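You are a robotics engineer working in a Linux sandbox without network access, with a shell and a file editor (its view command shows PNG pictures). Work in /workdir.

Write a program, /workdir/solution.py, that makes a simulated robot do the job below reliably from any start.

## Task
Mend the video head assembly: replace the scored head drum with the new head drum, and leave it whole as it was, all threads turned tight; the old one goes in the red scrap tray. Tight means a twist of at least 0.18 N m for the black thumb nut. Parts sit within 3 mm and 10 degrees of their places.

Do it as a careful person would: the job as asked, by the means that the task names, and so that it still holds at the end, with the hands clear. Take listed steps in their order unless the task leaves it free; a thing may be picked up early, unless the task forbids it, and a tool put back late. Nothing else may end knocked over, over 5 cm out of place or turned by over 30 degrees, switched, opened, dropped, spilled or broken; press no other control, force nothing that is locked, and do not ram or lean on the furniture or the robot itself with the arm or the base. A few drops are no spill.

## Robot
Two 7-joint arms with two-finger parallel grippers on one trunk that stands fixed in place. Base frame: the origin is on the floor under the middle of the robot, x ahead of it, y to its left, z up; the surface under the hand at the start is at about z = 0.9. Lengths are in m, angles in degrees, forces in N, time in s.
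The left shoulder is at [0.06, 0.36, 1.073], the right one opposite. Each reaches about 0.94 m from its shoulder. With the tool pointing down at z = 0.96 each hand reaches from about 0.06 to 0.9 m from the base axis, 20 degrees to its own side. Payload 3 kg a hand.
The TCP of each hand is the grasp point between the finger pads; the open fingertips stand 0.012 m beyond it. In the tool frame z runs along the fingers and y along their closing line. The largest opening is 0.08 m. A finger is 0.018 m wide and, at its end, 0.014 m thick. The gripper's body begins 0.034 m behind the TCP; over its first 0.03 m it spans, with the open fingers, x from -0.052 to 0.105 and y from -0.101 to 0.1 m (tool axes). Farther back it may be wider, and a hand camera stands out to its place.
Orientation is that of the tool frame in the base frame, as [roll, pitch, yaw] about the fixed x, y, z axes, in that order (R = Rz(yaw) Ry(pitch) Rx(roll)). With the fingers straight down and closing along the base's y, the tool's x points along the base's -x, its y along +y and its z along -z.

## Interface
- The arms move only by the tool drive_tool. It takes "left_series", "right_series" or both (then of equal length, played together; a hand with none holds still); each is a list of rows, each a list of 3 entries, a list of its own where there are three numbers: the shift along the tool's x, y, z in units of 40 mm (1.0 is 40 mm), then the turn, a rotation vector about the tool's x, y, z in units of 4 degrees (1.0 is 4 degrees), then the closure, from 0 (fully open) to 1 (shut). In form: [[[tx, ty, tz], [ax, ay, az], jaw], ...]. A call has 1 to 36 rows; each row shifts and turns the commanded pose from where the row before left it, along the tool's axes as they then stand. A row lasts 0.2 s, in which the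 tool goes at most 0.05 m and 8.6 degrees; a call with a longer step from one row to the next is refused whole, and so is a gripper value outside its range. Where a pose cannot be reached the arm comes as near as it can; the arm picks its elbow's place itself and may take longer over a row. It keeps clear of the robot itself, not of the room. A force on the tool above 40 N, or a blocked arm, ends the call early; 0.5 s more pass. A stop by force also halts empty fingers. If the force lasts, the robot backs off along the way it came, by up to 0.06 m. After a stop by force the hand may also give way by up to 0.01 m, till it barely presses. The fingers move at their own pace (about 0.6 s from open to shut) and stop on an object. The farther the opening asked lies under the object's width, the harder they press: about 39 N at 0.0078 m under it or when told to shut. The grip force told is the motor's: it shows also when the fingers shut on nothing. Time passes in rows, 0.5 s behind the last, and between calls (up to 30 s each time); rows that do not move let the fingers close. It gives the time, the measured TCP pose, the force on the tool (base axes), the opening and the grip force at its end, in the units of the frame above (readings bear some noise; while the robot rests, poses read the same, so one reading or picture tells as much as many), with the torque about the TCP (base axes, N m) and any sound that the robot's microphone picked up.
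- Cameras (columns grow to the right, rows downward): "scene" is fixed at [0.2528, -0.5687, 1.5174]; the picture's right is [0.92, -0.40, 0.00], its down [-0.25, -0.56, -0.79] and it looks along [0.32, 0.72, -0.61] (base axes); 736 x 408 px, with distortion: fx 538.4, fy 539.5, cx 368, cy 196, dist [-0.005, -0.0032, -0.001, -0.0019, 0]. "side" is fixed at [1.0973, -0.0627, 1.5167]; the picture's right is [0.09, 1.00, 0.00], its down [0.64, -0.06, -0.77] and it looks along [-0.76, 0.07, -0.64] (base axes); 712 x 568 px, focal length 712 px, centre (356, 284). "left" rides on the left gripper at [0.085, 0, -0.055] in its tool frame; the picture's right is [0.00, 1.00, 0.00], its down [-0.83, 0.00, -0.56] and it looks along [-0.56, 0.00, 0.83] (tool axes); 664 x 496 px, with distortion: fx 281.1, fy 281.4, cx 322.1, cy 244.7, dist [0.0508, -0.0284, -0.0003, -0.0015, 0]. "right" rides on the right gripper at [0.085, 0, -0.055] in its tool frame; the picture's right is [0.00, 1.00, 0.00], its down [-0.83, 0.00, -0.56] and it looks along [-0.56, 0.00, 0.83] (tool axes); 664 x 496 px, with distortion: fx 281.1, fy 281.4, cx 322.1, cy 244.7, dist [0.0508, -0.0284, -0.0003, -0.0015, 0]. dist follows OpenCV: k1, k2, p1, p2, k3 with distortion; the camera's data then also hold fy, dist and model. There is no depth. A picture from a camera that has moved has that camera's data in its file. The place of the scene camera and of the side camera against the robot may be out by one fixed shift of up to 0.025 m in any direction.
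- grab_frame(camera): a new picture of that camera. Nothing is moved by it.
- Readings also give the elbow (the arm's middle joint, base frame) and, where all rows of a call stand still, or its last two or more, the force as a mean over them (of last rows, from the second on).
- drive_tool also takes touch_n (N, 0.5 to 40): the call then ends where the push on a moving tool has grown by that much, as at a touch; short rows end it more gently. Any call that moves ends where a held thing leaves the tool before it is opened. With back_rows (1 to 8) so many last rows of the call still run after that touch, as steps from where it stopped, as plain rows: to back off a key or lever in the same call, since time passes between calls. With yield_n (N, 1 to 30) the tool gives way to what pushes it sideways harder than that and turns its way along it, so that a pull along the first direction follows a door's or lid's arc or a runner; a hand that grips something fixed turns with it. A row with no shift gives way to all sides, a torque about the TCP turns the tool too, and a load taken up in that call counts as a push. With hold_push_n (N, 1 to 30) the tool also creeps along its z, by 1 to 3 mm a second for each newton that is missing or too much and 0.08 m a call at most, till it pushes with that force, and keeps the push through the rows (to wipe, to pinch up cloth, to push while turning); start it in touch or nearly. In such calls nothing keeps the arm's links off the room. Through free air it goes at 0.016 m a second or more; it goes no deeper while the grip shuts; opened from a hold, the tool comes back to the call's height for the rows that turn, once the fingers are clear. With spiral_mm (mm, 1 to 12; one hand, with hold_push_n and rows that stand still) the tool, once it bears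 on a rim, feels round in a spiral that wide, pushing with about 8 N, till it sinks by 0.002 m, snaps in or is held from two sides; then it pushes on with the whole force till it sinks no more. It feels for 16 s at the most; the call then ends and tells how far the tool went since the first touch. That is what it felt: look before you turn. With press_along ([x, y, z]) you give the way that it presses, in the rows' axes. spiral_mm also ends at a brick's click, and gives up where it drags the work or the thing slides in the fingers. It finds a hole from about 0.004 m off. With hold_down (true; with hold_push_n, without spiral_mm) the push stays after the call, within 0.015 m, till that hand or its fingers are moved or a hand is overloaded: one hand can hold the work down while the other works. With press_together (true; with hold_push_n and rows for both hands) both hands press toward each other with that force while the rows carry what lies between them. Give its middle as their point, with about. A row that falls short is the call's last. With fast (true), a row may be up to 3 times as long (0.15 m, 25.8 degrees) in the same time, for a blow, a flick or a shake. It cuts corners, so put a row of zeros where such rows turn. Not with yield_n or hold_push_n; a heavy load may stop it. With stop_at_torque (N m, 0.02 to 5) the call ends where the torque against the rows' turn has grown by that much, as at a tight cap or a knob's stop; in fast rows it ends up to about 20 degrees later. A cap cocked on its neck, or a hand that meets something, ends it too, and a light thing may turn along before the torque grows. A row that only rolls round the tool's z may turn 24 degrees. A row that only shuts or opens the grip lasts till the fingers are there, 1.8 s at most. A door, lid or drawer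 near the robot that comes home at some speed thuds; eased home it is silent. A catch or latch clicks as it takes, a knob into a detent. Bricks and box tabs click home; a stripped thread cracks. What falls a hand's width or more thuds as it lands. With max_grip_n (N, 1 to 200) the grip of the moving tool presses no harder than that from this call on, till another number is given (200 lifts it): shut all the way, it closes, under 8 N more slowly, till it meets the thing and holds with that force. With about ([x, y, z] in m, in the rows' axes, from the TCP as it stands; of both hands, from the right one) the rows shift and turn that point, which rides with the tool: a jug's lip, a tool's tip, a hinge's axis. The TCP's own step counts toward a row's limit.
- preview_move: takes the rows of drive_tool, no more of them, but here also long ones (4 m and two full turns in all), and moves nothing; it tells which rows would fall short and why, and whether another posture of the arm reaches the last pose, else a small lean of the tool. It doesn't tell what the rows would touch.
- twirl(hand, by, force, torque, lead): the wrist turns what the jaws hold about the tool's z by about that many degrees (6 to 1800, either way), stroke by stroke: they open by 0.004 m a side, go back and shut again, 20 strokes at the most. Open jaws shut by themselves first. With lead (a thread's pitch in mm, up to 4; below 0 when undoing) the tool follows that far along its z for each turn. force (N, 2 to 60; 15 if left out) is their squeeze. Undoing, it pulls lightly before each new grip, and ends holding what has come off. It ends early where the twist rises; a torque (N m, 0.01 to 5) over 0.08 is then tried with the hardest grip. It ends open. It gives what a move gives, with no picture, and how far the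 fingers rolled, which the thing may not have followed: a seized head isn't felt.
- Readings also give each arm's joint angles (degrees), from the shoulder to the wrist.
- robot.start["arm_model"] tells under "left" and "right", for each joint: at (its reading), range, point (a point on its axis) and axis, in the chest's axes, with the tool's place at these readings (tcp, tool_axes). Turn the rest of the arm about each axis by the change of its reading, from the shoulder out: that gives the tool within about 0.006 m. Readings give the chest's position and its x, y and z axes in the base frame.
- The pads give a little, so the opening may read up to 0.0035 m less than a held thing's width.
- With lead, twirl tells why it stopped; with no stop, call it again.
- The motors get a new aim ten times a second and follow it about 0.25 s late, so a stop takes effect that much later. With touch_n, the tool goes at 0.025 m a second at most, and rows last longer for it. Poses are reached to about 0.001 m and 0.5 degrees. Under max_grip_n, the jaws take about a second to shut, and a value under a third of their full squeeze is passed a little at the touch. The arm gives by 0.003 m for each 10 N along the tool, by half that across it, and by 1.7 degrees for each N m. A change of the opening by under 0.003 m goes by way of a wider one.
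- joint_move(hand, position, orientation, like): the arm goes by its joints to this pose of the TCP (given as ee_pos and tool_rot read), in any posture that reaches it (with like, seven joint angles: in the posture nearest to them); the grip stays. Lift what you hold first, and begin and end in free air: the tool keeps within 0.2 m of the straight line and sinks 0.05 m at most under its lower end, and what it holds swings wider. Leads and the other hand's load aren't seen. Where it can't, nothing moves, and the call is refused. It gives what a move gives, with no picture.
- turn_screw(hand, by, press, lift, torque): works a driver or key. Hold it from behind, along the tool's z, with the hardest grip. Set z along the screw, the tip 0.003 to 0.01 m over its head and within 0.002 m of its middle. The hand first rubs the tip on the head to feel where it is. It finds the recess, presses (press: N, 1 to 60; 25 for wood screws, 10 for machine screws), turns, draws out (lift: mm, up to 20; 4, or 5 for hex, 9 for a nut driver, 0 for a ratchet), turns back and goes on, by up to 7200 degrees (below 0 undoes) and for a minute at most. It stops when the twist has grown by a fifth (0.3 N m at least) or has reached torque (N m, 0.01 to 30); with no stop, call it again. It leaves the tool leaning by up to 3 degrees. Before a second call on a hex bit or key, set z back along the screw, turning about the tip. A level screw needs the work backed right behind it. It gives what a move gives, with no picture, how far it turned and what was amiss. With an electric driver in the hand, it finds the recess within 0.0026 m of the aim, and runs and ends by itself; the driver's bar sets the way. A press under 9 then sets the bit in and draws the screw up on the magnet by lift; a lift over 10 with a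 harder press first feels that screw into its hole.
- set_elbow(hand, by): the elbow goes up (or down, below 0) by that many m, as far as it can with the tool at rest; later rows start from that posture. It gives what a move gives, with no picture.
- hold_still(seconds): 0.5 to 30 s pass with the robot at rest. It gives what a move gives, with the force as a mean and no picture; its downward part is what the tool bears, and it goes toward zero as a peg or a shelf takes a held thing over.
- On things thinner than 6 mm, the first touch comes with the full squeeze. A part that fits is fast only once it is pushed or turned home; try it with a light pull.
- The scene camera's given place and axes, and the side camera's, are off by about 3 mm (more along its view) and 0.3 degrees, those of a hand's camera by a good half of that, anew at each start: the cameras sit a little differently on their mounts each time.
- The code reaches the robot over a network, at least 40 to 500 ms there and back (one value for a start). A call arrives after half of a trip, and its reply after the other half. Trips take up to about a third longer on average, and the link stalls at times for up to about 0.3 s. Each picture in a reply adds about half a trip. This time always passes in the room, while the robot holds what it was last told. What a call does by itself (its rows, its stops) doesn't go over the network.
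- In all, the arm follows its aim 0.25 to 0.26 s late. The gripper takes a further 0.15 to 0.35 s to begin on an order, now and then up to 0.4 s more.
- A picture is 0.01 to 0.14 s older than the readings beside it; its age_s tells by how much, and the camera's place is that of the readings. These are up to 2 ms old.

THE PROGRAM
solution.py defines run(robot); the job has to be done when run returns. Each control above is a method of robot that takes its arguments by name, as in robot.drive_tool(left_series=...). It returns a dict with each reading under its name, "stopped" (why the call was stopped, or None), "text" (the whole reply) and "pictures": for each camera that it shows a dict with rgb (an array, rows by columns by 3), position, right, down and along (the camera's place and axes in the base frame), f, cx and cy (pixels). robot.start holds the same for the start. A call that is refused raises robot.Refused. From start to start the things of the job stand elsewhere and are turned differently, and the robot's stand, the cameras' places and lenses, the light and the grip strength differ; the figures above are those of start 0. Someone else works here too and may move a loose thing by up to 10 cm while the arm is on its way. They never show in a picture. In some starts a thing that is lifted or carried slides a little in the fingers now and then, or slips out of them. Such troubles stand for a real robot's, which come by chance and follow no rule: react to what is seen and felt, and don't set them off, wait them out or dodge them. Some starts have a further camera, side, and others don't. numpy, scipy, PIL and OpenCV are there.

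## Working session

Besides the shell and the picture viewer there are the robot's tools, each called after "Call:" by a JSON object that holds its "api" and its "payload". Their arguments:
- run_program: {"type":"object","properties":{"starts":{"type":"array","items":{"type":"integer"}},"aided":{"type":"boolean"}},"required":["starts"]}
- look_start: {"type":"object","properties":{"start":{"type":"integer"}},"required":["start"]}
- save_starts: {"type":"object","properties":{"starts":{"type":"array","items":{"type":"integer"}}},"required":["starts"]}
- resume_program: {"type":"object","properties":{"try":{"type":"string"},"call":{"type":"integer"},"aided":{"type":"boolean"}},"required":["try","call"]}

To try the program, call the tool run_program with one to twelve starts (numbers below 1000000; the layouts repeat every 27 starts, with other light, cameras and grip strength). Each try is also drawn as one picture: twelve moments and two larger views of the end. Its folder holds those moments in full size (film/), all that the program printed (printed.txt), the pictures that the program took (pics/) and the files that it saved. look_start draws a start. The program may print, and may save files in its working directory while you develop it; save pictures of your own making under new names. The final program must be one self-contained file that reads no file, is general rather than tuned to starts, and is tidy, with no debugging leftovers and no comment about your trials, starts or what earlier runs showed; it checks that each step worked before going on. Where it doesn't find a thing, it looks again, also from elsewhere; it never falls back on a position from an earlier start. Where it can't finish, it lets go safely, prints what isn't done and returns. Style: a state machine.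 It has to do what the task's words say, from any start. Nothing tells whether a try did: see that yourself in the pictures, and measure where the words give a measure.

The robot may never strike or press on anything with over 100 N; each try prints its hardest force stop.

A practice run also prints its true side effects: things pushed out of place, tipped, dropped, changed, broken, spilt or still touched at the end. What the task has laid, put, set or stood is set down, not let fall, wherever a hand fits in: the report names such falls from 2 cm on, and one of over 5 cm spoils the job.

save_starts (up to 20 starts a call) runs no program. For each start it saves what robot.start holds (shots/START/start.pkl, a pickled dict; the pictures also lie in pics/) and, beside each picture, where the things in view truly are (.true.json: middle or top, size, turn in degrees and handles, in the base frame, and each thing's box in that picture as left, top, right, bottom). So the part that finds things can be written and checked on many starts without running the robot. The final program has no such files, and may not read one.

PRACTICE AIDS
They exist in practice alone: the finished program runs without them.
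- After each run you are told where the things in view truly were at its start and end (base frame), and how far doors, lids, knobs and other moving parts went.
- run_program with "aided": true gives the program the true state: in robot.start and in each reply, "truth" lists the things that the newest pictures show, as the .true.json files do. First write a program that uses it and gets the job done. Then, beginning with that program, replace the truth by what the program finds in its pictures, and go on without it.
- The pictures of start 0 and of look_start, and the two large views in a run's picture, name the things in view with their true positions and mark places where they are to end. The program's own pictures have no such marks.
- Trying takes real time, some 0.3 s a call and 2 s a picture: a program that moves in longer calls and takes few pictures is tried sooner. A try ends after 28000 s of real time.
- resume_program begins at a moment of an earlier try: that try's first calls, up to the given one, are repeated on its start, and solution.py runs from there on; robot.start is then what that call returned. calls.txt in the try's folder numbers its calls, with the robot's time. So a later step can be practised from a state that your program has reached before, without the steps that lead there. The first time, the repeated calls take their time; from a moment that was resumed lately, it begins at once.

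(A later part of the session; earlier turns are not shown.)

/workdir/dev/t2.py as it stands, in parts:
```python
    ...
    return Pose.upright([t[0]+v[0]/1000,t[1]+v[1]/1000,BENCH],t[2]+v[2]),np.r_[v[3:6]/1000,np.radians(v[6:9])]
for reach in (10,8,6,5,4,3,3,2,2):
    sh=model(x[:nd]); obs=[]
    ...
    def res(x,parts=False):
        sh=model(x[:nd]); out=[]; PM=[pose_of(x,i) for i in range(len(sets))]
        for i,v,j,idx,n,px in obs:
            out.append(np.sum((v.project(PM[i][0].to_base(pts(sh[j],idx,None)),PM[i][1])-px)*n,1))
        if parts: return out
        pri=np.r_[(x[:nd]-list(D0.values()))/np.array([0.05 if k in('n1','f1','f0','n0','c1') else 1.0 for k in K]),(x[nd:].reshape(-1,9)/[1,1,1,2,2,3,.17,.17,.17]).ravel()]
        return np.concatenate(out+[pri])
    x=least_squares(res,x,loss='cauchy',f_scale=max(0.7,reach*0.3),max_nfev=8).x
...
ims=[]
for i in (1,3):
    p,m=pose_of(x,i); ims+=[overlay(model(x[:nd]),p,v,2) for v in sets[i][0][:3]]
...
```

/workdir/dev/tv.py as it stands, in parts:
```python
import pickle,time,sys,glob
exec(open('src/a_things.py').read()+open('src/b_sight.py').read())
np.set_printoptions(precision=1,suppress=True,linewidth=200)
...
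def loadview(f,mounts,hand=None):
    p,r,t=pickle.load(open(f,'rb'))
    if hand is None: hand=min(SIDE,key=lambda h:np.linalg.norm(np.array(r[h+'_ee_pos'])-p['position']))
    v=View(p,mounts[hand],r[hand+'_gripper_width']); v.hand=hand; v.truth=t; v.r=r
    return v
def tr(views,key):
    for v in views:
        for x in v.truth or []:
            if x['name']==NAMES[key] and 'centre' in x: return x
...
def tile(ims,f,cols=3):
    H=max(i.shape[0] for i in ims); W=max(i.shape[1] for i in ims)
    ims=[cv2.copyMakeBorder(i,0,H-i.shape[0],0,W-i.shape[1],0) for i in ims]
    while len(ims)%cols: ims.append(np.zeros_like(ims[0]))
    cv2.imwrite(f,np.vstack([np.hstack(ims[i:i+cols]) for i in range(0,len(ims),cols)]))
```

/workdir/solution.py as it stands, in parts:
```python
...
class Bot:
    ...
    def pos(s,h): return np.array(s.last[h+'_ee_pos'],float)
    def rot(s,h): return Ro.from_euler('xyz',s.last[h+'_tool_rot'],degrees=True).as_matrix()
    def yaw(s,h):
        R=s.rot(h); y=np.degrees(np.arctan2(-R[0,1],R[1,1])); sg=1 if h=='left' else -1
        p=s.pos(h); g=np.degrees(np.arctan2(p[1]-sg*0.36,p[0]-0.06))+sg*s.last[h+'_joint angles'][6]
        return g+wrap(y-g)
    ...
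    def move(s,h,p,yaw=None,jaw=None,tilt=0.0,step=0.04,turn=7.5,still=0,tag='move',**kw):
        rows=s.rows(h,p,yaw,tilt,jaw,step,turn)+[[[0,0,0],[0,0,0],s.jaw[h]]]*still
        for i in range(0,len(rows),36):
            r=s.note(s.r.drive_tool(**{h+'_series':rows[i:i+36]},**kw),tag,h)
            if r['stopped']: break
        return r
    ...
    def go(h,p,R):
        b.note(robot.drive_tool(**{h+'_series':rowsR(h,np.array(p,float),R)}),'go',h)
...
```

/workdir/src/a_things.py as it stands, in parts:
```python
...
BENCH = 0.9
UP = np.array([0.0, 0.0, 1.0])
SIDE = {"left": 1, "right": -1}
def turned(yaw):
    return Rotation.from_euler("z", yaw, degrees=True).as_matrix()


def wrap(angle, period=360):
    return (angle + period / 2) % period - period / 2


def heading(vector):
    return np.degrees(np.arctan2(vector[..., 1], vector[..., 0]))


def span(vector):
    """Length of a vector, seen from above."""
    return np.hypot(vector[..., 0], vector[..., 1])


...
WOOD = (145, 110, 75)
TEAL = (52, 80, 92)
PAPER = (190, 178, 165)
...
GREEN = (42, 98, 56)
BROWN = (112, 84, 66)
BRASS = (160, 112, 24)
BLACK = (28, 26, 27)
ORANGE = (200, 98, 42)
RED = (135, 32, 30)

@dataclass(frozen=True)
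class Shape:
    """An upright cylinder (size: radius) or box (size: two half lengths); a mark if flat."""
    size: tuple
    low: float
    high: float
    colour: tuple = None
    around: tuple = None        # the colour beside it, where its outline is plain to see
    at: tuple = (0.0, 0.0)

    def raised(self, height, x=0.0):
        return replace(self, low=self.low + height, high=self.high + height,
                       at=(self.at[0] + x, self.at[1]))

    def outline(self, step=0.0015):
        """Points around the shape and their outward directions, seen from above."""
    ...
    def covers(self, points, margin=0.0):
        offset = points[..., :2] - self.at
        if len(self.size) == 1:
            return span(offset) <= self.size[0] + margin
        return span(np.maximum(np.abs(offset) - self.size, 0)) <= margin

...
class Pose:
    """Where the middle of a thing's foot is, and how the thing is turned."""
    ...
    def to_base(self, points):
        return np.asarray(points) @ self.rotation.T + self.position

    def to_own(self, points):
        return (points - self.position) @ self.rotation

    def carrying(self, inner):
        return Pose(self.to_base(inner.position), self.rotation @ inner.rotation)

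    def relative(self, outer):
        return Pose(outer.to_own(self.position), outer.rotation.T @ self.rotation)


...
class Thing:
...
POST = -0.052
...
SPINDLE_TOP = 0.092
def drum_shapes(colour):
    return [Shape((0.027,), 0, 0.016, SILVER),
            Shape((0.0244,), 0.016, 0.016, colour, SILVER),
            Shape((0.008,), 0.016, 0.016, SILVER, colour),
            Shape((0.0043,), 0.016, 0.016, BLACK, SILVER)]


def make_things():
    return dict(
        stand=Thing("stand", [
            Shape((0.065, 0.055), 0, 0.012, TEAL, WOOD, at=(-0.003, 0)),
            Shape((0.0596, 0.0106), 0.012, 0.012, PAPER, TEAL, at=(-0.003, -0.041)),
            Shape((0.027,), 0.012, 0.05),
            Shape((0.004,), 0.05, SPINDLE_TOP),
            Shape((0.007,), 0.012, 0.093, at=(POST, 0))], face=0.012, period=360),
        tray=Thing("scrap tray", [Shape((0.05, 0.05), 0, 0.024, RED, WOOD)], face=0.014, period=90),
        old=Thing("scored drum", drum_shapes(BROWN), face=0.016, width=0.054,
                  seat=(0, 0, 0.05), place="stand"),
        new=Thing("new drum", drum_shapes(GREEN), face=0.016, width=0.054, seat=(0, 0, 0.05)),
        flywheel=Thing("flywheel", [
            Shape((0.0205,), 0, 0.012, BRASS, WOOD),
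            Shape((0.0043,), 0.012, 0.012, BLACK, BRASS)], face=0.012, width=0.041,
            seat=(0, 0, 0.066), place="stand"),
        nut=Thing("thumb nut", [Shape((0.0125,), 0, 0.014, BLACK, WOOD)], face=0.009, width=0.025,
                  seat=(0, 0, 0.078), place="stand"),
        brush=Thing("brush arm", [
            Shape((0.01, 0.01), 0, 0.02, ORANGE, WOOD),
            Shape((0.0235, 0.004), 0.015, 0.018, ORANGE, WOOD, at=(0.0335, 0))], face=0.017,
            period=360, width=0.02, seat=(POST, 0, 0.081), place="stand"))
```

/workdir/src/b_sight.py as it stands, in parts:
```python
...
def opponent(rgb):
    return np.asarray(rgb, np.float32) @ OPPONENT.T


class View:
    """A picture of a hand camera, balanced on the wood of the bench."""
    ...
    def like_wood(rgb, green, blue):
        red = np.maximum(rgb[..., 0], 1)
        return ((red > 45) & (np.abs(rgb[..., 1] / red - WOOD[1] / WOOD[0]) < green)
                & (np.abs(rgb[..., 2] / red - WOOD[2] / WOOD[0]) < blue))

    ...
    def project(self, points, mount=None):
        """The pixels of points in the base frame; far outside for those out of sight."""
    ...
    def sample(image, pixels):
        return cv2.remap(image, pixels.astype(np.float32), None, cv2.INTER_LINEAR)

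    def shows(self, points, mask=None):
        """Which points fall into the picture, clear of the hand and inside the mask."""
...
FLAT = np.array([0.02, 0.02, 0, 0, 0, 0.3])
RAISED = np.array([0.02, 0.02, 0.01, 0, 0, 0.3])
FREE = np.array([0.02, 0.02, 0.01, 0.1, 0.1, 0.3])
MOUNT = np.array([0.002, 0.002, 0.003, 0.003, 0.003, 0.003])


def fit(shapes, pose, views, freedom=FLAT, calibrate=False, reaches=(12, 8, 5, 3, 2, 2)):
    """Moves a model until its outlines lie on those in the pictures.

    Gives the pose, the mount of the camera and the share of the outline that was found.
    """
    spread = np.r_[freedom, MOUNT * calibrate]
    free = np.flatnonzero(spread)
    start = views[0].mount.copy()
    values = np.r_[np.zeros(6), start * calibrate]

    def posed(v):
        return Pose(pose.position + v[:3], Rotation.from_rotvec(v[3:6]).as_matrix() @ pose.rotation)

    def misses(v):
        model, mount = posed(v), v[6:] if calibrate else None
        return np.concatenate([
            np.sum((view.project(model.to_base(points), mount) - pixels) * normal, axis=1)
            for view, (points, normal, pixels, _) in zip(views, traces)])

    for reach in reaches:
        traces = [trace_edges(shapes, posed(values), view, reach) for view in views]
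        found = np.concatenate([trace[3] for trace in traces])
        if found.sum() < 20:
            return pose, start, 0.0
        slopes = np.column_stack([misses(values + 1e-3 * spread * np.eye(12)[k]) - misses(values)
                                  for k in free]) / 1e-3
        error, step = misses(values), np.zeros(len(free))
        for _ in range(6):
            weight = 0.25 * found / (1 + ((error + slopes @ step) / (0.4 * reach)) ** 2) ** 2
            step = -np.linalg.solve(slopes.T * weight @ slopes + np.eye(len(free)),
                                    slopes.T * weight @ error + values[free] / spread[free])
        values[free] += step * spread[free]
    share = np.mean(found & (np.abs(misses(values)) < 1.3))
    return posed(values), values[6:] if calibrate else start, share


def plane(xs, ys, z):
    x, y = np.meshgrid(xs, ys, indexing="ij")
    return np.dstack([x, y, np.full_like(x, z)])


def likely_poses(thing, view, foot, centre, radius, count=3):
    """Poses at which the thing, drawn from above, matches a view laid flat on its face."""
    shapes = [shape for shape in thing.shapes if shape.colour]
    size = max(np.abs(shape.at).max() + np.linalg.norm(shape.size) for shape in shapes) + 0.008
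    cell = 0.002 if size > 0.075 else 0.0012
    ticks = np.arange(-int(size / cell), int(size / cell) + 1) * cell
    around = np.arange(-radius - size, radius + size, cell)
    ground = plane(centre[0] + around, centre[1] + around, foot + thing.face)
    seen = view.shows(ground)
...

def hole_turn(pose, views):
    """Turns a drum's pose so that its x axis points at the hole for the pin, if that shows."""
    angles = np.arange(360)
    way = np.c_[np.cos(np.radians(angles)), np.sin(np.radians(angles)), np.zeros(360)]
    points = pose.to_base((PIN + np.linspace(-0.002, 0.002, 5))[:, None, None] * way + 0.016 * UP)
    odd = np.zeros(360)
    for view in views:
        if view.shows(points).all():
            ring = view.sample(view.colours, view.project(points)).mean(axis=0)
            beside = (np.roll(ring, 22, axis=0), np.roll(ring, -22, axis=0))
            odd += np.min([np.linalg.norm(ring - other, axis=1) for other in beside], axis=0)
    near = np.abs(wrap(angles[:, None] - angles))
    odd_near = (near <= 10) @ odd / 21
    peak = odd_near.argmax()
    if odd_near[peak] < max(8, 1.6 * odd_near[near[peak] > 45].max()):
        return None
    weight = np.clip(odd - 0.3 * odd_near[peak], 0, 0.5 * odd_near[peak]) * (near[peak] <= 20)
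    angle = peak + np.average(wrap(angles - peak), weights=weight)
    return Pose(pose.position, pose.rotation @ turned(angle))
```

View /workdir/v/a.png

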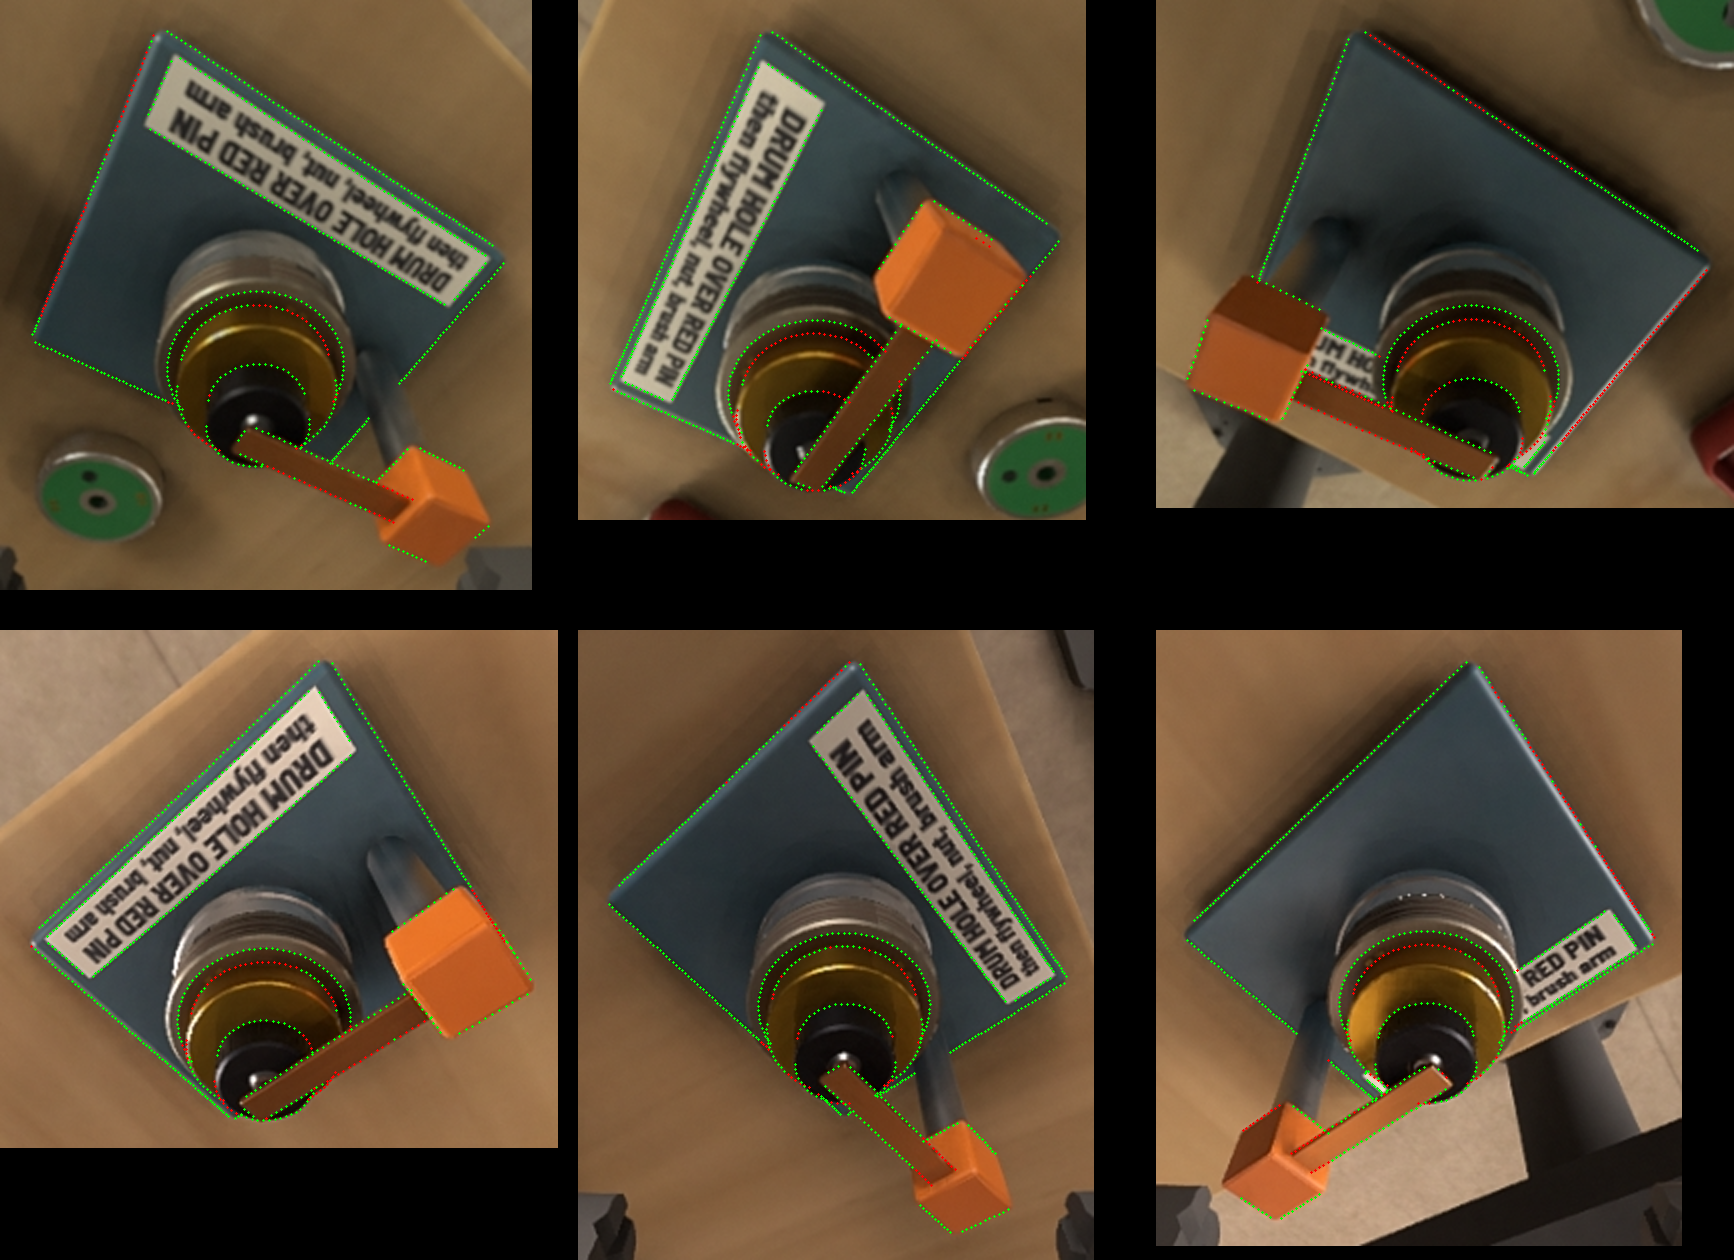

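```bash
cd /workdir; sed -i 's/^D0=.*/D0=dict(px=-3,py=0,phx=65,phy=55,ptop=16.5,lx=-3,ly=-42,lhx=58.2,lhy=10.1,lz=18,nr=12.5,fr=20.7,dr=24.5,cx=-52,ch=10,c0=81.5,c1=101,bx=-18.5,bhx=23.5,bhy=3.9,b0=97,b1=99.2,n0=81.5,n1=91.6,f0=66,f1=78,plow=5)/; s/for reach in (10,8,6,5,4,3,3,2,2)/for reach in (10,6,4,3,2,2)/; s/return np.concatenate(out+\[pri\])/e=np.concatenate(out); c=max(0.7,reach*0.3); return np.r_[0.5*np.sign(e)*c*np.sqrt(np.log1p((e\/c)**2)+1e-12),pri]/; s/x=least_squares(.*/x=least_squares(res,x,max_nfev=5).x/; s/for i in (1,3)/for i in (0,2)/' dev/t2.py; time python3 dev/t2.py
```

```text
{'px': -2.87, 'py': -0.14, 'phx': 64.99, 'phy': 54.85, 'ptop': 16.18, 'lx': -3.01, 'ly': -42.1, 'lhx': 58.23, 'lhy': 10.1, 'lz': 17.85, 'nr': 12.5, 'fr': 20.91, 'dr': 24.49, 'cx': -52.07, 'ch': 9.95, 'c0': 81.98, 'c1': 101.01, 'bx': -18.54, 'bhx': 23.46, 'bhy': 3.84, 'b0': 97.06, 'b1': 99.27, 'n0': 81.49, 'n1': 91.59, 'f0': 66.0, 'f1': 78.0, 'plow': 4.91}
[[-0.21 -0.36  0.6   0.77 -1.46  0.18 -0.02  0.29 -0.22]
 [-1.03 -0.13  0.64 -0.75  1.65  0.05 -0.    0.21 -0.07]
 [-0.34 -0.29 -0.04 -0.32  0.45  1.98 -0.04  0.13  0.12]
 [-0.37 -0.08  0.21 -0.22 -1.22 -2.26 -0.01 -0.08  0.21]
 [ 0.03 -0.52  0.21 -0.5  -0.49 -0.37  0.16  0.08  0.06]]
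0 4919 -0.01 0.26
1 3099 0.01 0.12
4 1226 -0.0 0.19
5 636 0.04 0.35
6 866 0.01 0.26
7 782 0.0 0.23
8 845 -0.02 0.3
real	1m9.619s
user	1m9.365s
sys	0m5.557s
```

```bash
cd /workdir; python3 - <<'E'
import re
s=open('src/a_things.py').read()
a=s.index('def make_things')
s=s[:a]+'''def make_things():
    return dict(
        stand=Thing("stand", [
            Shape((0.065, 0.0549), 0.0049, 0.0162, TEAL, WOOD, at=(-0.003, 0)),
            Shape((0.0582, 0.0101), 0.0179, 0.0179, PAPER, TEAL, at=(-0.003, -0.0421)),
            Shape((0.027,), 0.03, 0.05),
            Shape((0.004,), 0.05, SPINDLE_TOP),
            Shape((0.007,), 0.016, SPINDLE_TOP, at=(POST, 0))], face=0.017, period=360),
        tray=Thing("scrap tray", [Shape((0.05, 0.05), 0.002, 0.024, RED, WOOD)], face=0.014,
                   period=90),
        old=Thing("scored drum", drum_shapes(BROWN), face=0.016, width=0.054,
                  seat=(0, 0, 0.05), place="stand"),
        new=Thing("new drum", drum_shapes(GREEN), face=0.016, width=0.054, seat=(0, 0, 0.05)),
        flywheel=Thing("flywheel", [
            Shape((0.0208,), 0, 0.012, BRASS, WOOD),
            Shape((0.0043,), 0.012, 0.012, BLACK, BRASS)], face=0.012, width=0.041,
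            seat=(0, 0, 0.066), place="stand"),
        nut=Thing("thumb nut", [Shape((0.0125,), 0.0035, 0.0137, BLACK, WOOD)], face=0.009,
                  width=0.025, seat=(0, 0, 0.078), place="stand"),
        brush=Thing("brush arm", [
            Shape((0.01, 0.01), 0.001, 0.02, ORANGE, WOOD),
            Shape((0.0235, 0.0039), 0.016, 0.0183, ORANGE, WOOD, at=(0.0335, 0))], face=0.017,
            period=360, width=0.02, seat=(POST, 0, 0.081), place="stand"))


'''
open('src/a_things.py','w').write(s)
s=open('src/b_sight.py').read()
s=s.replace('''def fit(shapes, pose, views, freedom=FLAT, calibrate=False, reaches=(12, 8, 5, 3, 2, 2)):
    """Moves a model until its outlines lie on those in the pictures.

    Gives the pose, the mount of the camera and the share of the outline that was found.
    """
''','''@dataclass
class Match:
    pose: Pose
    mount: np.ndarray
    found: int                  # outline points that lie on an edge in the pictures
    shown: int                  # outline points that the pictures should show

    @property
    def share(self):
        return self.found / max(self.shown, 40)


def fit(shapes, pose, views, freedom=FLAT, calibrate=False, reaches=(12, 8, 5, 3, 2, 2)):
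    """Moves a model, and the camera's mount if asked, until the outlines fit the pictures."""
''')
s=s.replace("            return pose, start, 0.0\n","            return Match(pose, start, 0, len(found))\n")
s=s.replace('''    share = np.mean(found & (np.abs(misses(values)) < 1.3))
    return posed(values), values[6:] if calibrate else start, share
''','''    return Match(posed(values), values[6:] if calibrate else start,
                 np.sum(found & (np.abs(misses(values)) < 1.5)), len(found))
''')
s=s.replace('''        slopes = np.column_stack([misses(values + 1e-3 * spread * np.eye(12)[k]) - misses(values)
                                  for k in free]) / 1e-3
        error, step = misses(values), np.zeros(len(free))
''','''        error, step = misses(values), np.zeros(len(free))
        slopes = np.column_stack([misses(values + 1e-3 * spread * np.eye(12)[k]) - error
                                  for k in free]) / 1e-3
''')
a=s.index('def likely_poses'); b=s.index('def hole_turn')
s=s[:a]+'''def likely_poses(thing, view, foot, centre, radius):
    """Poses at which the thing, drawn from above, resembles a view laid flat on its face."""
    shapes = [shape for shape in thing.shapes if shape.colour]
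    size = max(span(shape.outline()[0]).max() for shape in shapes) + 0.008
    cell = np.clip(size / 22, 0.0015, 0.004)
    ticks = np.arange(-int(size / cell), int(size / cell) + 1) * cell
    around = np.arange(-radius - size, radius + size, cell)
    ground = plane(centre[0] + around, centre[1] + around, foot + thing.face)
    seen = view.shows(ground)
    if not seen.any():
        return []
    flat = np.where(seen[..., None], view.sample(view.colours, view.project(ground)), opponent(WOOD))
    yaws = np.arange(0, thing.period, 10) if thing.period else [0]
    scores = []
    for yaw in yaws:
        points = plane(ticks, ticks, 0) @ turned(yaw)
        drawing = np.tile(opponent(WOOD), (len(ticks), len(ticks), 1))
        for shape in shapes:
            drawing[shape.covers(points)] = opponent(shape.colour)
        scores.append(cv2.matchTemplate(flat, drawing, cv2.TM_CCOEFF_NORMED))
    scores = np.array(scores)
    middles = ground[len(ticks) // 2:, len(ticks) // 2:][:scores.shape[1], :scores.shape[2]]
    scores *= seen[len(ticks) // 2:, len(ticks) // 2:][:scores.shape[1], :scores.shape[2]]
    poses = []
    while len(poses) < 5 and scores.max() > 0.35:
        k, i, j = np.unravel_index(scores.argmax(), scores.shape)
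        poses.append(Pose.upright([*middles[i, j, :2], foot], yaws[k]))
        alike = np.abs(wrap(np.array(yaws) - yaws[k], thing.period or 360)) < 60
        scores[alike] *= span(middles - middles[i, j]) > 0.6 * size
    return poses


def search(thing, shapes, views, foot, centre, radius, allowed):
    """The pose of a thing that the views bear out best, or None."""
    tried, best, most = [], None, 0
    for view in views:
        for guess in likely_poses(thing, view, foot, centre, radius):
            if not allowed(guess) or any(
                    span(guess.position - other.position) < 0.008
                    and abs(wrap(guess.yaw - other.yaw, thing.period or 1)) < 8 for other in tried):
                continue
            first = fit(shapes, guess, [view])
            if first.share < CONVINCING:
                continue
            tried.append(first.pose)
            matches = [fit(shapes, first.pose, [other], reaches=(8, 4, 2)) for other in views]
            support = sum(max(match.found - 0.4 * match.shown, -0.1 * match.shown)
                          for match in matches)
            if support > most and has_colour(thing, first.pose, view):
                best, most = max(matches, key=lambda match: match.found).pose, support
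    return best


def has_colour(thing, pose, view):
    """Whether the main face of a thing at this pose shows about its own hue."""
    shape = next(shape for shape in thing.shapes if shape.around)
    rim = shape.outline()[0]
    points = pose.to_base(np.c_[shape.at + 0.8 * (rim - shape.at), np.full(len(rim), shape.high)])
    points = points[view.shows(points)]
    if not len(points):
        return False
    colour = np.median(view.sample(view.rgb, view.project(points)[None])[0], axis=0)
    hues = [opponent(rgb)[1:] / (opponent(rgb)[0] + 40) for rgb in (colour, shape.colour)]
    return np.linalg.norm(hues[0] - hues[1]) < 0.22 + 0.3 * np.linalg.norm(hues[1])


'''+s[b:]
s=s.replace("MOUNT = np.array(","CONVINCING = 0.5            # the share of its outline by which a thing counts as found\nMOUNT = np.array(")
open('src/b_sight.py','w').write(s)
E
cat > src/c_room.py <<'E'
# ---------------------------------------------------------------------- room for the hand

def box_points(xs, ys, zs, step=0.008):
    """Points on the underside and the two x faces of a box in the tool's frame."""
    axes = [np.linspace(a, b, int(np.ceil((b - a) / step)) + 1) for a, b in (xs, ys, zs)]
    points = np.stack(np.meshgrid(*axes, indexing="ij"), axis=-1)
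    return np.vstack([face.reshape(-1, 3) for face in (points[0], points[-1], points[:, :, -1])])


PALM = np.vstack([box_points((-0.024, 0.024), (-0.103, 0.103), (-0.058, -0.034)),
                  box_points((-0.032, 0.032), (-0.103, 0.103), (-0.1, -0.06), 0.015),
                  box_points((-0.054, -0.03), (-0.017, 0.017), (-0.085, -0.04)),
                  box_points((0.03, 0.075), (-0.006, 0.006), (-0.07, -0.06)),
                  box_points((0.072, 0.112), (-0.014, 0.014), (-0.08, -0.044))])
FINGER = np.vstack([box_points((-0.009, 0.009), (0, 0.015), (-0.004, 0.012), 0.005),
                    box_points((-0.01, 0.01), (0.008, 0.022), (-0.016, -0.01), 0.005),
                    box_points((-0.011, 0.011), (0.014, 0.028), (-0.034, -0.02), 0.005)])


def hand_points(opening):
    finger = FINGER + [0, opening / 2, 0]
    return np.vstack([PALM, finger, finger * [1, -1, 1]])


def underside(thing):
    """Points along the foot of a thing, in its own frame."""
    rim = np.vstack([shape.outline(0.005)[0] for shape in thing.shapes])
    return np.c_[rim, np.full(len(rim), 0.002)]


class Room:
    """How high things may stand on the bench: space is free where wood shows through it."""

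    CELL = 0.004
    XS, YS = np.arange(0.3, 1.1, CELL), np.arange(-0.8, 0.8, CELL)
    LEVELS = np.arange(0, 0.11, 0.012)

    def __init__(self):
        self.ground = plane(self.XS, self.YS, BENCH)
        self.free = np.zeros((len(self.LEVELS),) + self.ground.shape[:2], bool)
        self.seen, self.bare = np.zeros((2,) + self.ground.shape[:2])
        self.edge = self.XS[0]

    def carve(self, view):
        wood = view.like_wood(view.rgb, 0.06, 0.09).astype(np.uint8)
        wood = cv2.erode(wood, np.ones((5, 5), np.uint8)) > 0
        for level, free in zip(self.LEVELS, self.free):
            free[~free] = view.shows(self.ground[~free] + level * UP, wood)
        self.seen += view.shows(self.ground)
        self.bare += view.shows(self.ground, wood)

    def find_edge(self, inside):
        """Follows the wood from a point on the bench back to the bench's front edge."""
        share = self.bare.sum(axis=1) / np.maximum(self.seen.sum(axis=1), 1)
        front = self.XS <= inside[0]
        self.edge = self.XS[front & (share < 0.5 * share[front].max())].max(initial=self.XS[0])
        self.edge = min(self.edge, inside[0] - 0.04)
        self.free[:, self.XS < self.edge + 0.02] = True

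    def forget(self, thing):
        """Takes a thing out of the fixed surroundings; its model stands in for it."""
        self.free[:, thing.shapes[0].covers(thing.pose.to_own(self.ground), 0.02)] = True

    def heights(self, things):
        heights = np.where(self.free.any(axis=0), self.LEVELS[self.free.argmax(axis=0)], 0.11)
        for thing in things:
            near = span(self.ground - thing.pose.position) < 0.1
            own, local = thing.pose.to_own(self.ground[near]), heights[near]
            for shape in thing.shapes:
                top = thing.pose.position[2] + shape.high - BENCH
                local = np.maximum(local, top * shape.covers(own, 0.001))
            heights[near] = local
        return heights.astype(np.float32)

    @classmethod
    def widened(cls, heights, margin, lift=0.0):
        size = 2 * round(margin / cls.CELL) + 1
        wide = cv2.dilate(heights, cv2.getStructuringElement(cv2.MORPH_ELLIPSE, (size, size)))
        return wide + lift * (wide > 0)

    @classmethod
    def at(cls, grid, points):
        cells = np.round((points[..., :2] - [cls.XS[0], cls.YS[0]]) / cls.CELL).astype(int)
        cells = np.clip(cells, 0, np.array(grid.shape) - 1)
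        return grid[cells[..., 0], cells[..., 1]]


def crowding_of(heights):
    """A measure of how closely points come to what stands on the bench; 1 for each hit."""
    hit, close = Room.widened(heights, 0.004), Room.widened(heights, 0.016, 0.005)

    def crowding(points):
        height = np.maximum(points[..., 2] - BENCH, 0)
        return np.sum((height < Room.at(hit, points)) + 0.02 * (height < Room.at(close, points)), -1)
    return crowding


E
cat > src/d_arm.py <<'E'
# ------------------------------------------------------------------------------- the arms

WIDE = 0.08                 # the largest opening
REACH = 0.717               # from the shoulder to the wrist
WRIST_TURN = (-195, 105)    # the left tool's yaw against the arm's direction; right mirrored
GRIP = 30
ROW_SHIFT, ROW_TURN = 0.04, 7.5


class Setback(Exception):
    """A step went wrong in a way that another attempt may put right."""


def tool_rotation(yaw, tilt=0.0):
    """Fingers down; the camera looks toward yaw, and the fingers lean that way by tilt."""
    angles = np.stack(np.broadcast_arrays(yaw, np.negative(tilt)), axis=-1)
    return Rotation.from_euler("ZY", angles, degrees=True).as_matrix() * [-1, 1, -1]


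class Arm:
    def __init__(self, robot, name, readings):
        self.robot, self.name = robot, name
        self.readings = readings            # shared by both arms
        self.side = SIDE[name]
        self.shoulder = np.array([0.06, 0.36 * self.side, 1.073])
        self.mount = np.zeros(6)
        self.calibrated = self.resting = False
        self.jaw = 0.0
        self.part = self.hold = None        # what it holds, and how, in the tool's frame

    def reading(self, key):
        return np.array(self.readings[f"{self.name}_{key}"], float)

    @property
    def position(self):
        return self.reading("ee_pos")

    @property
    def pose(self):
        rotation = Rotation.from_euler("xyz", self.reading("tool_rot"), degrees=True)
        return Pose(self.position, rotation.as_matrix())

    @property
    def yaw(self):
        """The tool's yaw, counted on past a half turn as the last joint has it."""
        rough = self.bearing(self.position) + self.side * self.reading("joint angles")[6]
        return rough + wrap(heading(self.pose.rotation[:, 1]) - 90 - rough)

    @property
    def tilt(self):
        return np.degrees(np.arctan2(-self.pose.rotation[2, 0], -self.pose.rotation[2, 2]))

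    @property
    def opening(self):
        return float(self.reading("gripper_width"))

    def bearing(self, position):
        return heading(position - self.shoulder)

    def stretch(self, position, yaw, tilt):
        """How far from the shoulder the wrist has to be for this pose of the tool."""
        along = tool_rotation(yaw, tilt)[..., 2]
        flange = position - 0.207 * along - self.shoulder
        depth = np.sum(flange * along, axis=-1)
        return np.hypot(depth, np.linalg.norm(flange - depth[..., None] * along, axis=-1) - 0.088)

    def strain(self, position, yaw, tilt):
        """A cost that rises near the limits of reach and wrist, and is infinite beyond."""
        stretch = self.stretch(position, yaw, tilt)
        turn = self.side * (yaw - self.bearing(position))
        spare = np.minimum(turn - WRIST_TURN[0], WRIST_TURN[1] - turn)
        cost = np.maximum(stretch - REACH + 0.025, 0) * 80 + np.maximum(30 - spare, 0) * 0.01
        return np.where((stretch < REACH) & (spare > 0), cost, np.inf)

    def within_reach(self, position, yaw, tilt):
        """The position, drawn toward the shoulder as far as is needed to reach it."""
        inward = (self.shoulder - position) * [1, 1, 0]
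        options = position + np.outer(np.arange(0, 0.3, 0.002), inward / span(inward))
        return options[np.argmax(self.stretch(options, yaw, tilt) < REACH)]

    def call(self, control, **arguments):
        """Runs a control, takes its readings and makes sure that a held part is still held."""
        reply = getattr(self.robot, control)(**arguments)
        self.readings.update(reply)
        if self.part and "held thing" in (reply["stopped"] or ""):
            self.readings.update(self.robot.hold_still(seconds=1.0))
        if self.part:
            self.part.pose = self.pose.carrying(self.hold)
            if self.opening < self.part.width - 0.008:
                part, self.part = self.part, None
                part.place = "lost"
                raise Setback(f"the {part.name} slipped out of the fingers")
        return reply["stopped"]

    def rows(self, way, step=ROW_SHIFT):
        """Rows that lead from the present pose through (position, yaw, tilt) waypoints."""
        rows, rotation = [], self.pose.rotation
        last = np.r_[self.position, self.yaw, self.tilt]
        for position, yaw, tilt in way:
            change = np.r_[position, yaw, tilt] - last
            count = int(max(np.linalg.norm(change[:3]) / step, span(change[3:]) / ROW_TURN)) + 1
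            for _ in range(count):
                last = last + change / count
                turn = Rotation.from_matrix(rotation.T @ tool_rotation(*last[3:]))
                turn = turn.as_rotvec(degrees=True)
                turn *= min(1, 8.4 / max(np.linalg.norm(turn), 1e-9))
                rows.append([(change[:3] @ rotation / count / 0.04).tolist(), (turn / 4).tolist(),
                             self.jaw])
                rotation = rotation @ Rotation.from_rotvec(turn, degrees=True).as_matrix()
        return rows

    def still(self, count):
        return [[[0, 0, 0], [0, 0, 0], self.jaw]] * count

    def drive(self, rows, **options):
        """Plays rows; gives the reason if they were stopped."""
        for first in range(0, len(rows), 36):
            series = {f"{self.name}_series": rows[first:first + 36]}
            stopped = self.call("drive_tool", **series, **options)
            if stopped:
                return stopped
        return None

    def move(self, position, yaw=None, tilt=None, step=ROW_SHIFT, **options):
        yaw, tilt = self.yaw if yaw is None else yaw, self.tilt if tilt is None else tilt
        return self.drive(self.rows([(position, yaw, tilt)], step), **options)

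    def settle(self, position, yaw, tilt, tolerance=0.0006):
        """Moves to a pose close by and corrects until the tool stands there."""
        for _ in range(4):
            if (np.linalg.norm(self.position - position) < tolerance
                    and np.hypot(self.yaw - yaw, self.tilt - tilt) < 0.6):
                return
            self.move(position, yaw, tilt, step=0.015)
        if np.linalg.norm(self.position - position) > 0.003:
            raise Setback(f"the {self.name} hand does not get to its place")

    def rise(self, height, step=0.015, **options):
        """Goes straight up to a height, if it is below that."""
        if self.position[2] < height - 0.002:
            above = self.within_reach(np.r_[self.position[:2], height], self.yaw, self.tilt)
            return self.move(above, step=step, **options)
        return None

    def press(self, force, rows=None, **options):
        """Pushes straight down with a set force."""
        if abs(self.tilt) > 2:
            options["press_along"] = (-UP @ self.pose.rotation).tolist()
        return self.drive(rows or self.still(10), hold_push_n=force, **options)

    def open(self, opening):
        self.part = None
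        self.jaw = float(np.clip(1 - opening / WIDE, 0, 1))
        if abs(self.opening - min(opening, WIDE)) > 0.003:
            self.drive(self.still(1))

    def shut(self):
        self.jaw = 1.0
        self.drive(self.still(1), max_grip_n=GRIP)

    def look(self):
        picture = self.robot.grab_frame(camera=self.name)["pictures"][self.name]
        load = (self.part.shapes, self.part.pose) if self.part else None
        return View(picture, self.mount, self.opening, load)


E
cat > src/e_job.py <<'E'
# -------------------------------------------------------------------------------- the job

GRASP = 0.0155              # the TCP's height over the foot of a part that it holds
HOVER = 0.045               # how far over its goal the hand stops to look
TRAY_FLOOR = 0.004
PITCH = 1.25                # of the spindle's thread, in mm
TWIST = 0.3                 # N m, for the thumb nut
TILTS = (0, 5, -5, 10, -10, 15, -15, 20, -20, 25, -25)
RELAY = 3.0                 # the cost of putting a part down to take it anew
ATTEMPTS = 8
SURVEY = [[(0.56, 0.16, 1.15, 0), (0.70, 0.16, 1.13, 0)],
          [(0.72, 0.26, 1.12, -80), (0.62, 0.40, 1.14, 0)],
          [(0.50, 0.20, 1.14, 40), (0.72, 0.16, 1.14, 80)]]


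class Unfinished(Exception):
    """The job cannot be carried on."""


@dataclass
class Stance:
    """A pose of one tool, with the cost that ranks it."""
    arm: Arm
    position: np.ndarray
    yaw: float
    tilt: float
    cost: float = 0.0

    @property
    def pose(self):
        return Pose(self.position, tool_rotation(self.yaw, self.tilt))


class Repair:
    """The state machine. Each state is a method that returns the next state."""

    def __init__(self, robot):
        self.robot = robot
        readings = dict(robot.start)
        self.arms = [Arm(robot, name, readings) for name in SIDE]
        self.arm = None
        self.room = Room()
        things = make_things()
        self.things = list(things.values())
        self.stand, self.tray = things["stand"], things["tray"]
        self.old, self.new = things["old"], things["new"]
        self.flywheel, self.nut, self.brush = things["flywheel"], things["nut"], things["brush"]
        self.steps = [(self.brush, "bench"), (self.nut, "bench"), (self.flywheel, "bench"),
                      (self.old, "tray"), (self.new, "stand"), (self.flywheel, "stand"),
                      (self.nut, "stand"), (self.brush, "stand")]
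        self.setbacks = 0
        self.shunned = []       # stances at which the hand met something

    def run(self):
        state = self.survey
        while state:
            try:
                state = state()
            except (Setback, self.robot.Refused) as setback:
                print(f"Trying again: {setback}")
                self.setbacks += 1
                state = self.choose if self.setbacks < ATTEMPTS else self.give_up
            except Unfinished as reason:
                print(f"Stopping: {reason}")
                state = self.give_up

    @property
    def part(self):
        return self.steps[0][0]

    @property
    def goal(self):
        return self.steps[0][1]

    # States

    def survey(self):
        """Looks over the bench with both hands until stand, tray and new drum are found."""
        wanted = [self.stand, self.tray, self.new]
        for stops in SURVEY:
            views = [view for stop in stops for view in self.look_with_both(*stop)]
            for thing in [thing for thing in wanted if thing.pose is None]:
                pose = search(thing, self.model(thing), views, BENCH, (0.7, 0), 0.45,
                              lambda pose: self.vacant(pose, thing))
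                if pose:
                    self.put(thing, self.keyed(thing, pose, views) or pose)
                    self.room.forget(thing)
            if all(thing.pose for thing in wanted):
                self.room.find_edge(self.stand.pose.position)
                return self.choose
        raise Unfinished("not found: " + ", ".join(t.name for t in wanted if t.pose is None))

    def choose(self):
        """Picks what the first open step needs next."""
        if not all(thing.pose for thing in self.things):
            return self.survey
        if any(thing.place == "lost" for thing in self.things):
            return self.find
        if not self.steps:
            return self.inspect
        if self.part.place == self.goal:
            self.steps.pop(0)
            self.setbacks, self.shunned = 0, []
            return self.choose
        if self.part.place == "stand":
            return self.take_off
        if self.part.place != "hand":
            return self.pick_up
        if self.goal == "bench" or not self.delivery(self.part, self.arm, self.arm.hold):
            return self.park
        return self.scrap if self.goal == "tray" else self.install

    def find(self):
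        """Searches from above and from several sides for what is not where it was."""
        thing = next(thing for thing in self.things if thing.place == "lost")
        last = thing.pose.position
        holding = [arm for arm in self.arms if arm.part]
        arm = self.use(holding[0] if holding else self.nearest_arm(last))
        if not arm.part:
            arm.open(WIDE)
        for height, shift in ((1.06, 0), (1.13, 0), (1.13, 0.18), (1.13, -0.18)):
            views = []
            for turn in (0, -90, 90):
                views.append(self.look_at(last + [0, shift, 0], turn, height))
                if self.spot(thing, views, last, 0.35):
                    return self.choose
        raise Unfinished(f"the {thing.name} is not to be found")

    def take_off(self):
        """Takes the topmost part off the stand."""
        part = self.part
        arm = self.seize(part, self.stand)
        if part is self.nut:
            self.unscrew()
        clear = BENCH + SPINDLE_TOP + GRASP + 0.012
        if arm.rise(clear, step=0.004, touch_n=15):
            self.let_go("stand")
            raise Setback(f"the {part.name} does not come off")
        return self.choose

    def pick_up(self):
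        """Lifts the part from where it lies."""
        arm = self.seize(self.part, self.part)
        arm.rise(arm.position[2] + HOVER)
        return self.choose

    def park(self):
        """Sets the held part down on a free stretch of the bench."""
        part, stance = self.part, self.parking()
        self.travel(stance, HOVER)
        self.check_hold(self.look())
        self.set_down(stance, BENCH, "bench")
        self.locate(part, self.look())
        return self.choose

    def scrap(self):
        """Sets the old drum down in the middle of the tray."""
        arm = self.arm
        self.travel(self.delivery(self.old, arm, arm.hold), HOVER)
        view = self.look()
        self.check_hold(view)
        self.locate(self.tray, view)
        self.set_down(self.deliverable(), BENCH + TRAY_FLOOR, "tray")
        self.locate(self.old, self.look())
        return self.choose

    def install(self):
        """Puts the held part on its spindle or post and makes it fast."""
        part, arm = self.part, self.arm
        entry = SPINDLE_TOP - part.seat[2]
        self.travel(self.delivery(part, arm, arm.hold), entry + 0.03)
        view = self.look()
        self.check_hold(view)
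        self.locate(self.stand, view)
        stance = self.deliverable()
        try:
            self.thread_on(stance, entry)
        except Setback:
            if arm.part:
                arm.rise(stance.position[2] + entry + 0.012, step=0.004)
            raise
        if part is self.nut:
            self.screw_on()
        self.let_go("stand")
        self.confirm(part)
        return self.choose

    def inspect(self):
        """Takes the hands away from the finished work."""
        self.rest(self.arm)
        print("Done: the new drum is in, the nut is tight and the scored drum lies in the tray.")
        return None

    def give_up(self):
        """Puts down what is held, takes the hands away and tells what is left to do."""
        try:
            if self.arm and self.arm.part:
                self.steps.insert(0, (self.arm.part, "bench"))
                try:
                    self.park()
                finally:
                    self.steps.pop(0)
            for arm in self.arms:
                self.rest(arm)
        except (Setback, Unfinished, self.robot.Refused) as reason:
            print(f"While withdrawing: {reason}")
        print("Not done: " + ", ".join(f"{part.name} to the {goal}" for part, goal in self.steps))
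        return None

    # What is where

    def model(self, thing):
        """The shapes of a thing; those of the stand with all that sits on it."""
        riders = [part for part in self.things if part.place == "stand" and thing is self.stand]
        return thing.shapes + [shape.raised(part.seat[2], part.seat[0])
                               for part in riders for shape in part.shapes]

    def seat(self, part):
        return self.stand.pose.carrying(Pose.upright(part.seat))

    def put(self, thing, pose):
        thing.pose = pose
        if thing is self.stand:
            for part in self.things:
                if part.place == "stand":
                    part.pose = self.seat(part)

    def standing(self, *apart):
        return [thing for thing in self.things
                if thing.pose and thing.place not in ("hand", "lost") and thing not in apart]

    def vacant(self, pose, thing):
        """Whether a pose is over the bench and no other known part has that place."""
        return pose.position[0] > self.room.edge and not any(
            other.width and span(other.pose.position - pose.position) < 0.4 * other.width
            for other in self.standing(thing) if other.place != "stand")

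    def keyed(self, thing, pose, views):
        """The pose with the yaw that matters for fitting the thing; None if that is not seen."""
        return hole_turn(pose, views) if thing is self.new else pose

    def locate(self, thing, view):
        """Finds a thing in a fresh view; a setback if it is not close to where it was."""
        match = fit(self.model(thing), thing.pose, [view])
        if match.share < CONVINCING:
            before = thing.pose.position
            if not self.spot(thing, [view], before, 0.15):
                thing.place = "lost"
                raise Setback(f"the {thing.name} is not where it was")
            if span(thing.pose.position - before) > 0.012:
                raise Setback(f"the {thing.name} has moved")
        else:
            self.put(thing, self.keyed(thing, match.pose, [view])
                     or Pose.upright(match.pose.position, thing.pose.yaw))

    def spot(self, thing, views, centre, radius):
        """Searches views for a thing and notes its place; tells whether it was found."""
        if thing.seat and thing.place == "lost" and self.sits_on_stand(thing, views):
            thing.place, thing.pose = "stand", self.seat(thing)
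            return True
        pose = search(thing, self.model(thing), views, BENCH, centre, radius,
                      lambda pose: self.vacant(pose, thing))
        if pose is None:
            return False
        thing.place = "bench"
        self.put(thing, self.keyed(thing, pose, views) or pose)
        return True

    def sits_on_stand(self, part, views):
        match = fit(part.shapes, self.seat(part), views, RAISED)
        return (match.share > CONVINCING
                and np.linalg.norm(match.pose.position - self.seat(part).position) < 0.0025)

    def confirm(self, part):
        """Checks by sight that a part sits at its place on the stand."""
        view = self.look()
        self.locate(self.stand, view)
        if not self.sits_on_stand(part, [view]):
            print(f"The {part.name} was not seen at its seat.")

    def check_hold(self, view):
        """Measures how the part lies in the fingers now."""
        arm, part = self.arm, self.arm.part
        match = fit(part.shapes, part.pose, [replace_load(view)], FREE)
        self.hold_seen = match

    # Looking

    def look(self):
        view = self.arm.look()
        self.room.carve(view)
        return view

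    def look_with_both(self, x, y, z, yaw):
        rows = [arm.rows([(np.array([x, y * arm.side, z]), yaw * arm.side, 0)]) for arm in self.arms]
        count = max(map(len, rows))
        for first in range(0, count, 36):
            self.arms[0].call("drive_tool", **{
                f"{arm.name}_series": (own + arm.still(count - len(own)))[first:first + 36]
                for arm, own in zip(self.arms, rows)})
        views = [arm.look() for arm in self.arms]
        for arm, view in zip(self.arms, views):
            arm.resting = False
            self.room.carve(view)
        return views

    def look_at(self, point, turn, height):
        """A view from over a point, with the tool turned against the arm's direction."""
        arm = self.arm
        self.travel(Stance(arm, np.r_[point[:2], height], arm.bearing(point) + turn * arm.side, 0))
        return self.look()

    def calibrate(self, thing):
        """Finds how the camera sits on the hand, from views of one thing from three sides."""
        arm = self.arm
        views = [self.look_at(thing.pose.position, turn, BENCH + 0.145) for turn in (90, 0, -90)]
        self.locate(thing, views[-1])
        match = fit(self.model(thing), thing.pose, views, calibrate=True)
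        if match.share < CONVINCING:
            raise Setback(f"the views of the {thing.name} do not agree")
        arm.mount[:], arm.calibrated = match.mount, True
        self.put(thing, self.keyed(thing, match.pose, views) or match.pose)

    # Planning

    def nearest_arm(self, point):
        return min(self.arms, key=lambda arm: span(point - arm.shoulder))

    def clearance(self, part):
        """How wide the fingers open to take or leave a part."""
        return part.width + 0.018

    def rank(self, arm, positions, yaws, tilts, points, crowding, hover):
        """The costs of tool poses: how crowded, how strained and how tilted they are."""
        positions = np.broadcast_to(positions, (len(yaws), 3))
        cost = np.maximum(arm.strain(positions, yaws, tilts),
                          arm.strain(positions + hover * UP, yaws, tilts)) + 0.1 * np.abs(tilts)
        for stance in self.shunned:
            cost += 5 * ((span(positions - stance.position) < 0.02) & (stance.arm is arm)
                         & (np.hypot(yaws - stance.yaw, tilts - stance.tilt) < 20))
        able = np.flatnonzero(np.isfinite(cost))
        if len(able):
            rotations = tool_rotation(yaws[able], tilts[able])
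            cost[able] += crowding(points @ rotations.transpose(0, 2, 1) + positions[able, None])
        return cost

    def grasps(self, part):
        """The ways to take a part where it is, the cheapest first."""
        crowding = crowding_of(self.room.heights(self.standing(part)))
        turns = np.arange(-360, 361, 180 if part is self.brush else 10)
        upright = part is self.nut and "stand" in (part.place, self.goal)
        yaws, tilts = (grid.ravel() for grid in
                       np.meshgrid(part.pose.yaw + turns, TILTS[:1] if upright else TILTS))
        position = part.pose.position + GRASP * UP
        mounted = part.place == "stand"
        hover = SPINDLE_TOP - part.seat[2] + 0.005 if mounted else HOVER
        stances = []
        for arm in self.arms:
            cost = self.rank(arm, position, yaws, tilts, hand_points(self.clearance(part)),
                             crowding, hover)
            cost += 0.002 * np.abs(yaws - arm.yaw) if arm is self.arm else 1.0
            stances += [Stance(arm, position, *pose) for pose in zip(yaws, tilts, cost)
                        if np.isfinite(pose[2])]
        return sorted(stances, key=lambda stance: stance.cost)

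    def grasp_for(self, part):
        """The best grasp, counting in whether the part gets to its goal with it."""
        stances = self.grasps(part)
        if not stances:
            raise Unfinished(f"the {part.name} is out of reach")
        if self.goal == "bench":
            return stances[0]
        best, least = stances[0], stances[0].cost + RELAY + self.ease_of_goal(part)
        crowding = self.crowding_at_goal(part)
        for stance in stances:
            if stance.cost > least:
                break
            end = self.delivery(part, stance.arm, part.pose.relative(stance.pose), crowding)
            if end and stance.cost + end.cost < least:
                best, least = stance, stance.cost + end.cost
        return best

    def ease_of_goal(self, part):
        """The least cost at which any hand could deliver a part that it holds well."""
        crowding = self.crowding_at_goal(part)
        holds = [Pose.upright([0, 0, 0]).relative(Pose(GRASP * UP, tool_rotation(yaw, tilt)))
                 for yaw in (0, 180) for tilt in TILTS[:1 if part is self.nut else 7]]
        ends = [self.delivery(part, arm, hold, crowding) for arm in self.arms for hold in holds]
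        if not any(ends):
            raise Unfinished(f"the {self.goal} is out of reach")
        return min(end.cost for end in ends if end)

    def crowding_at_goal(self, part):
        return crowding_of(self.room.heights(self.standing(part, self.tray)))

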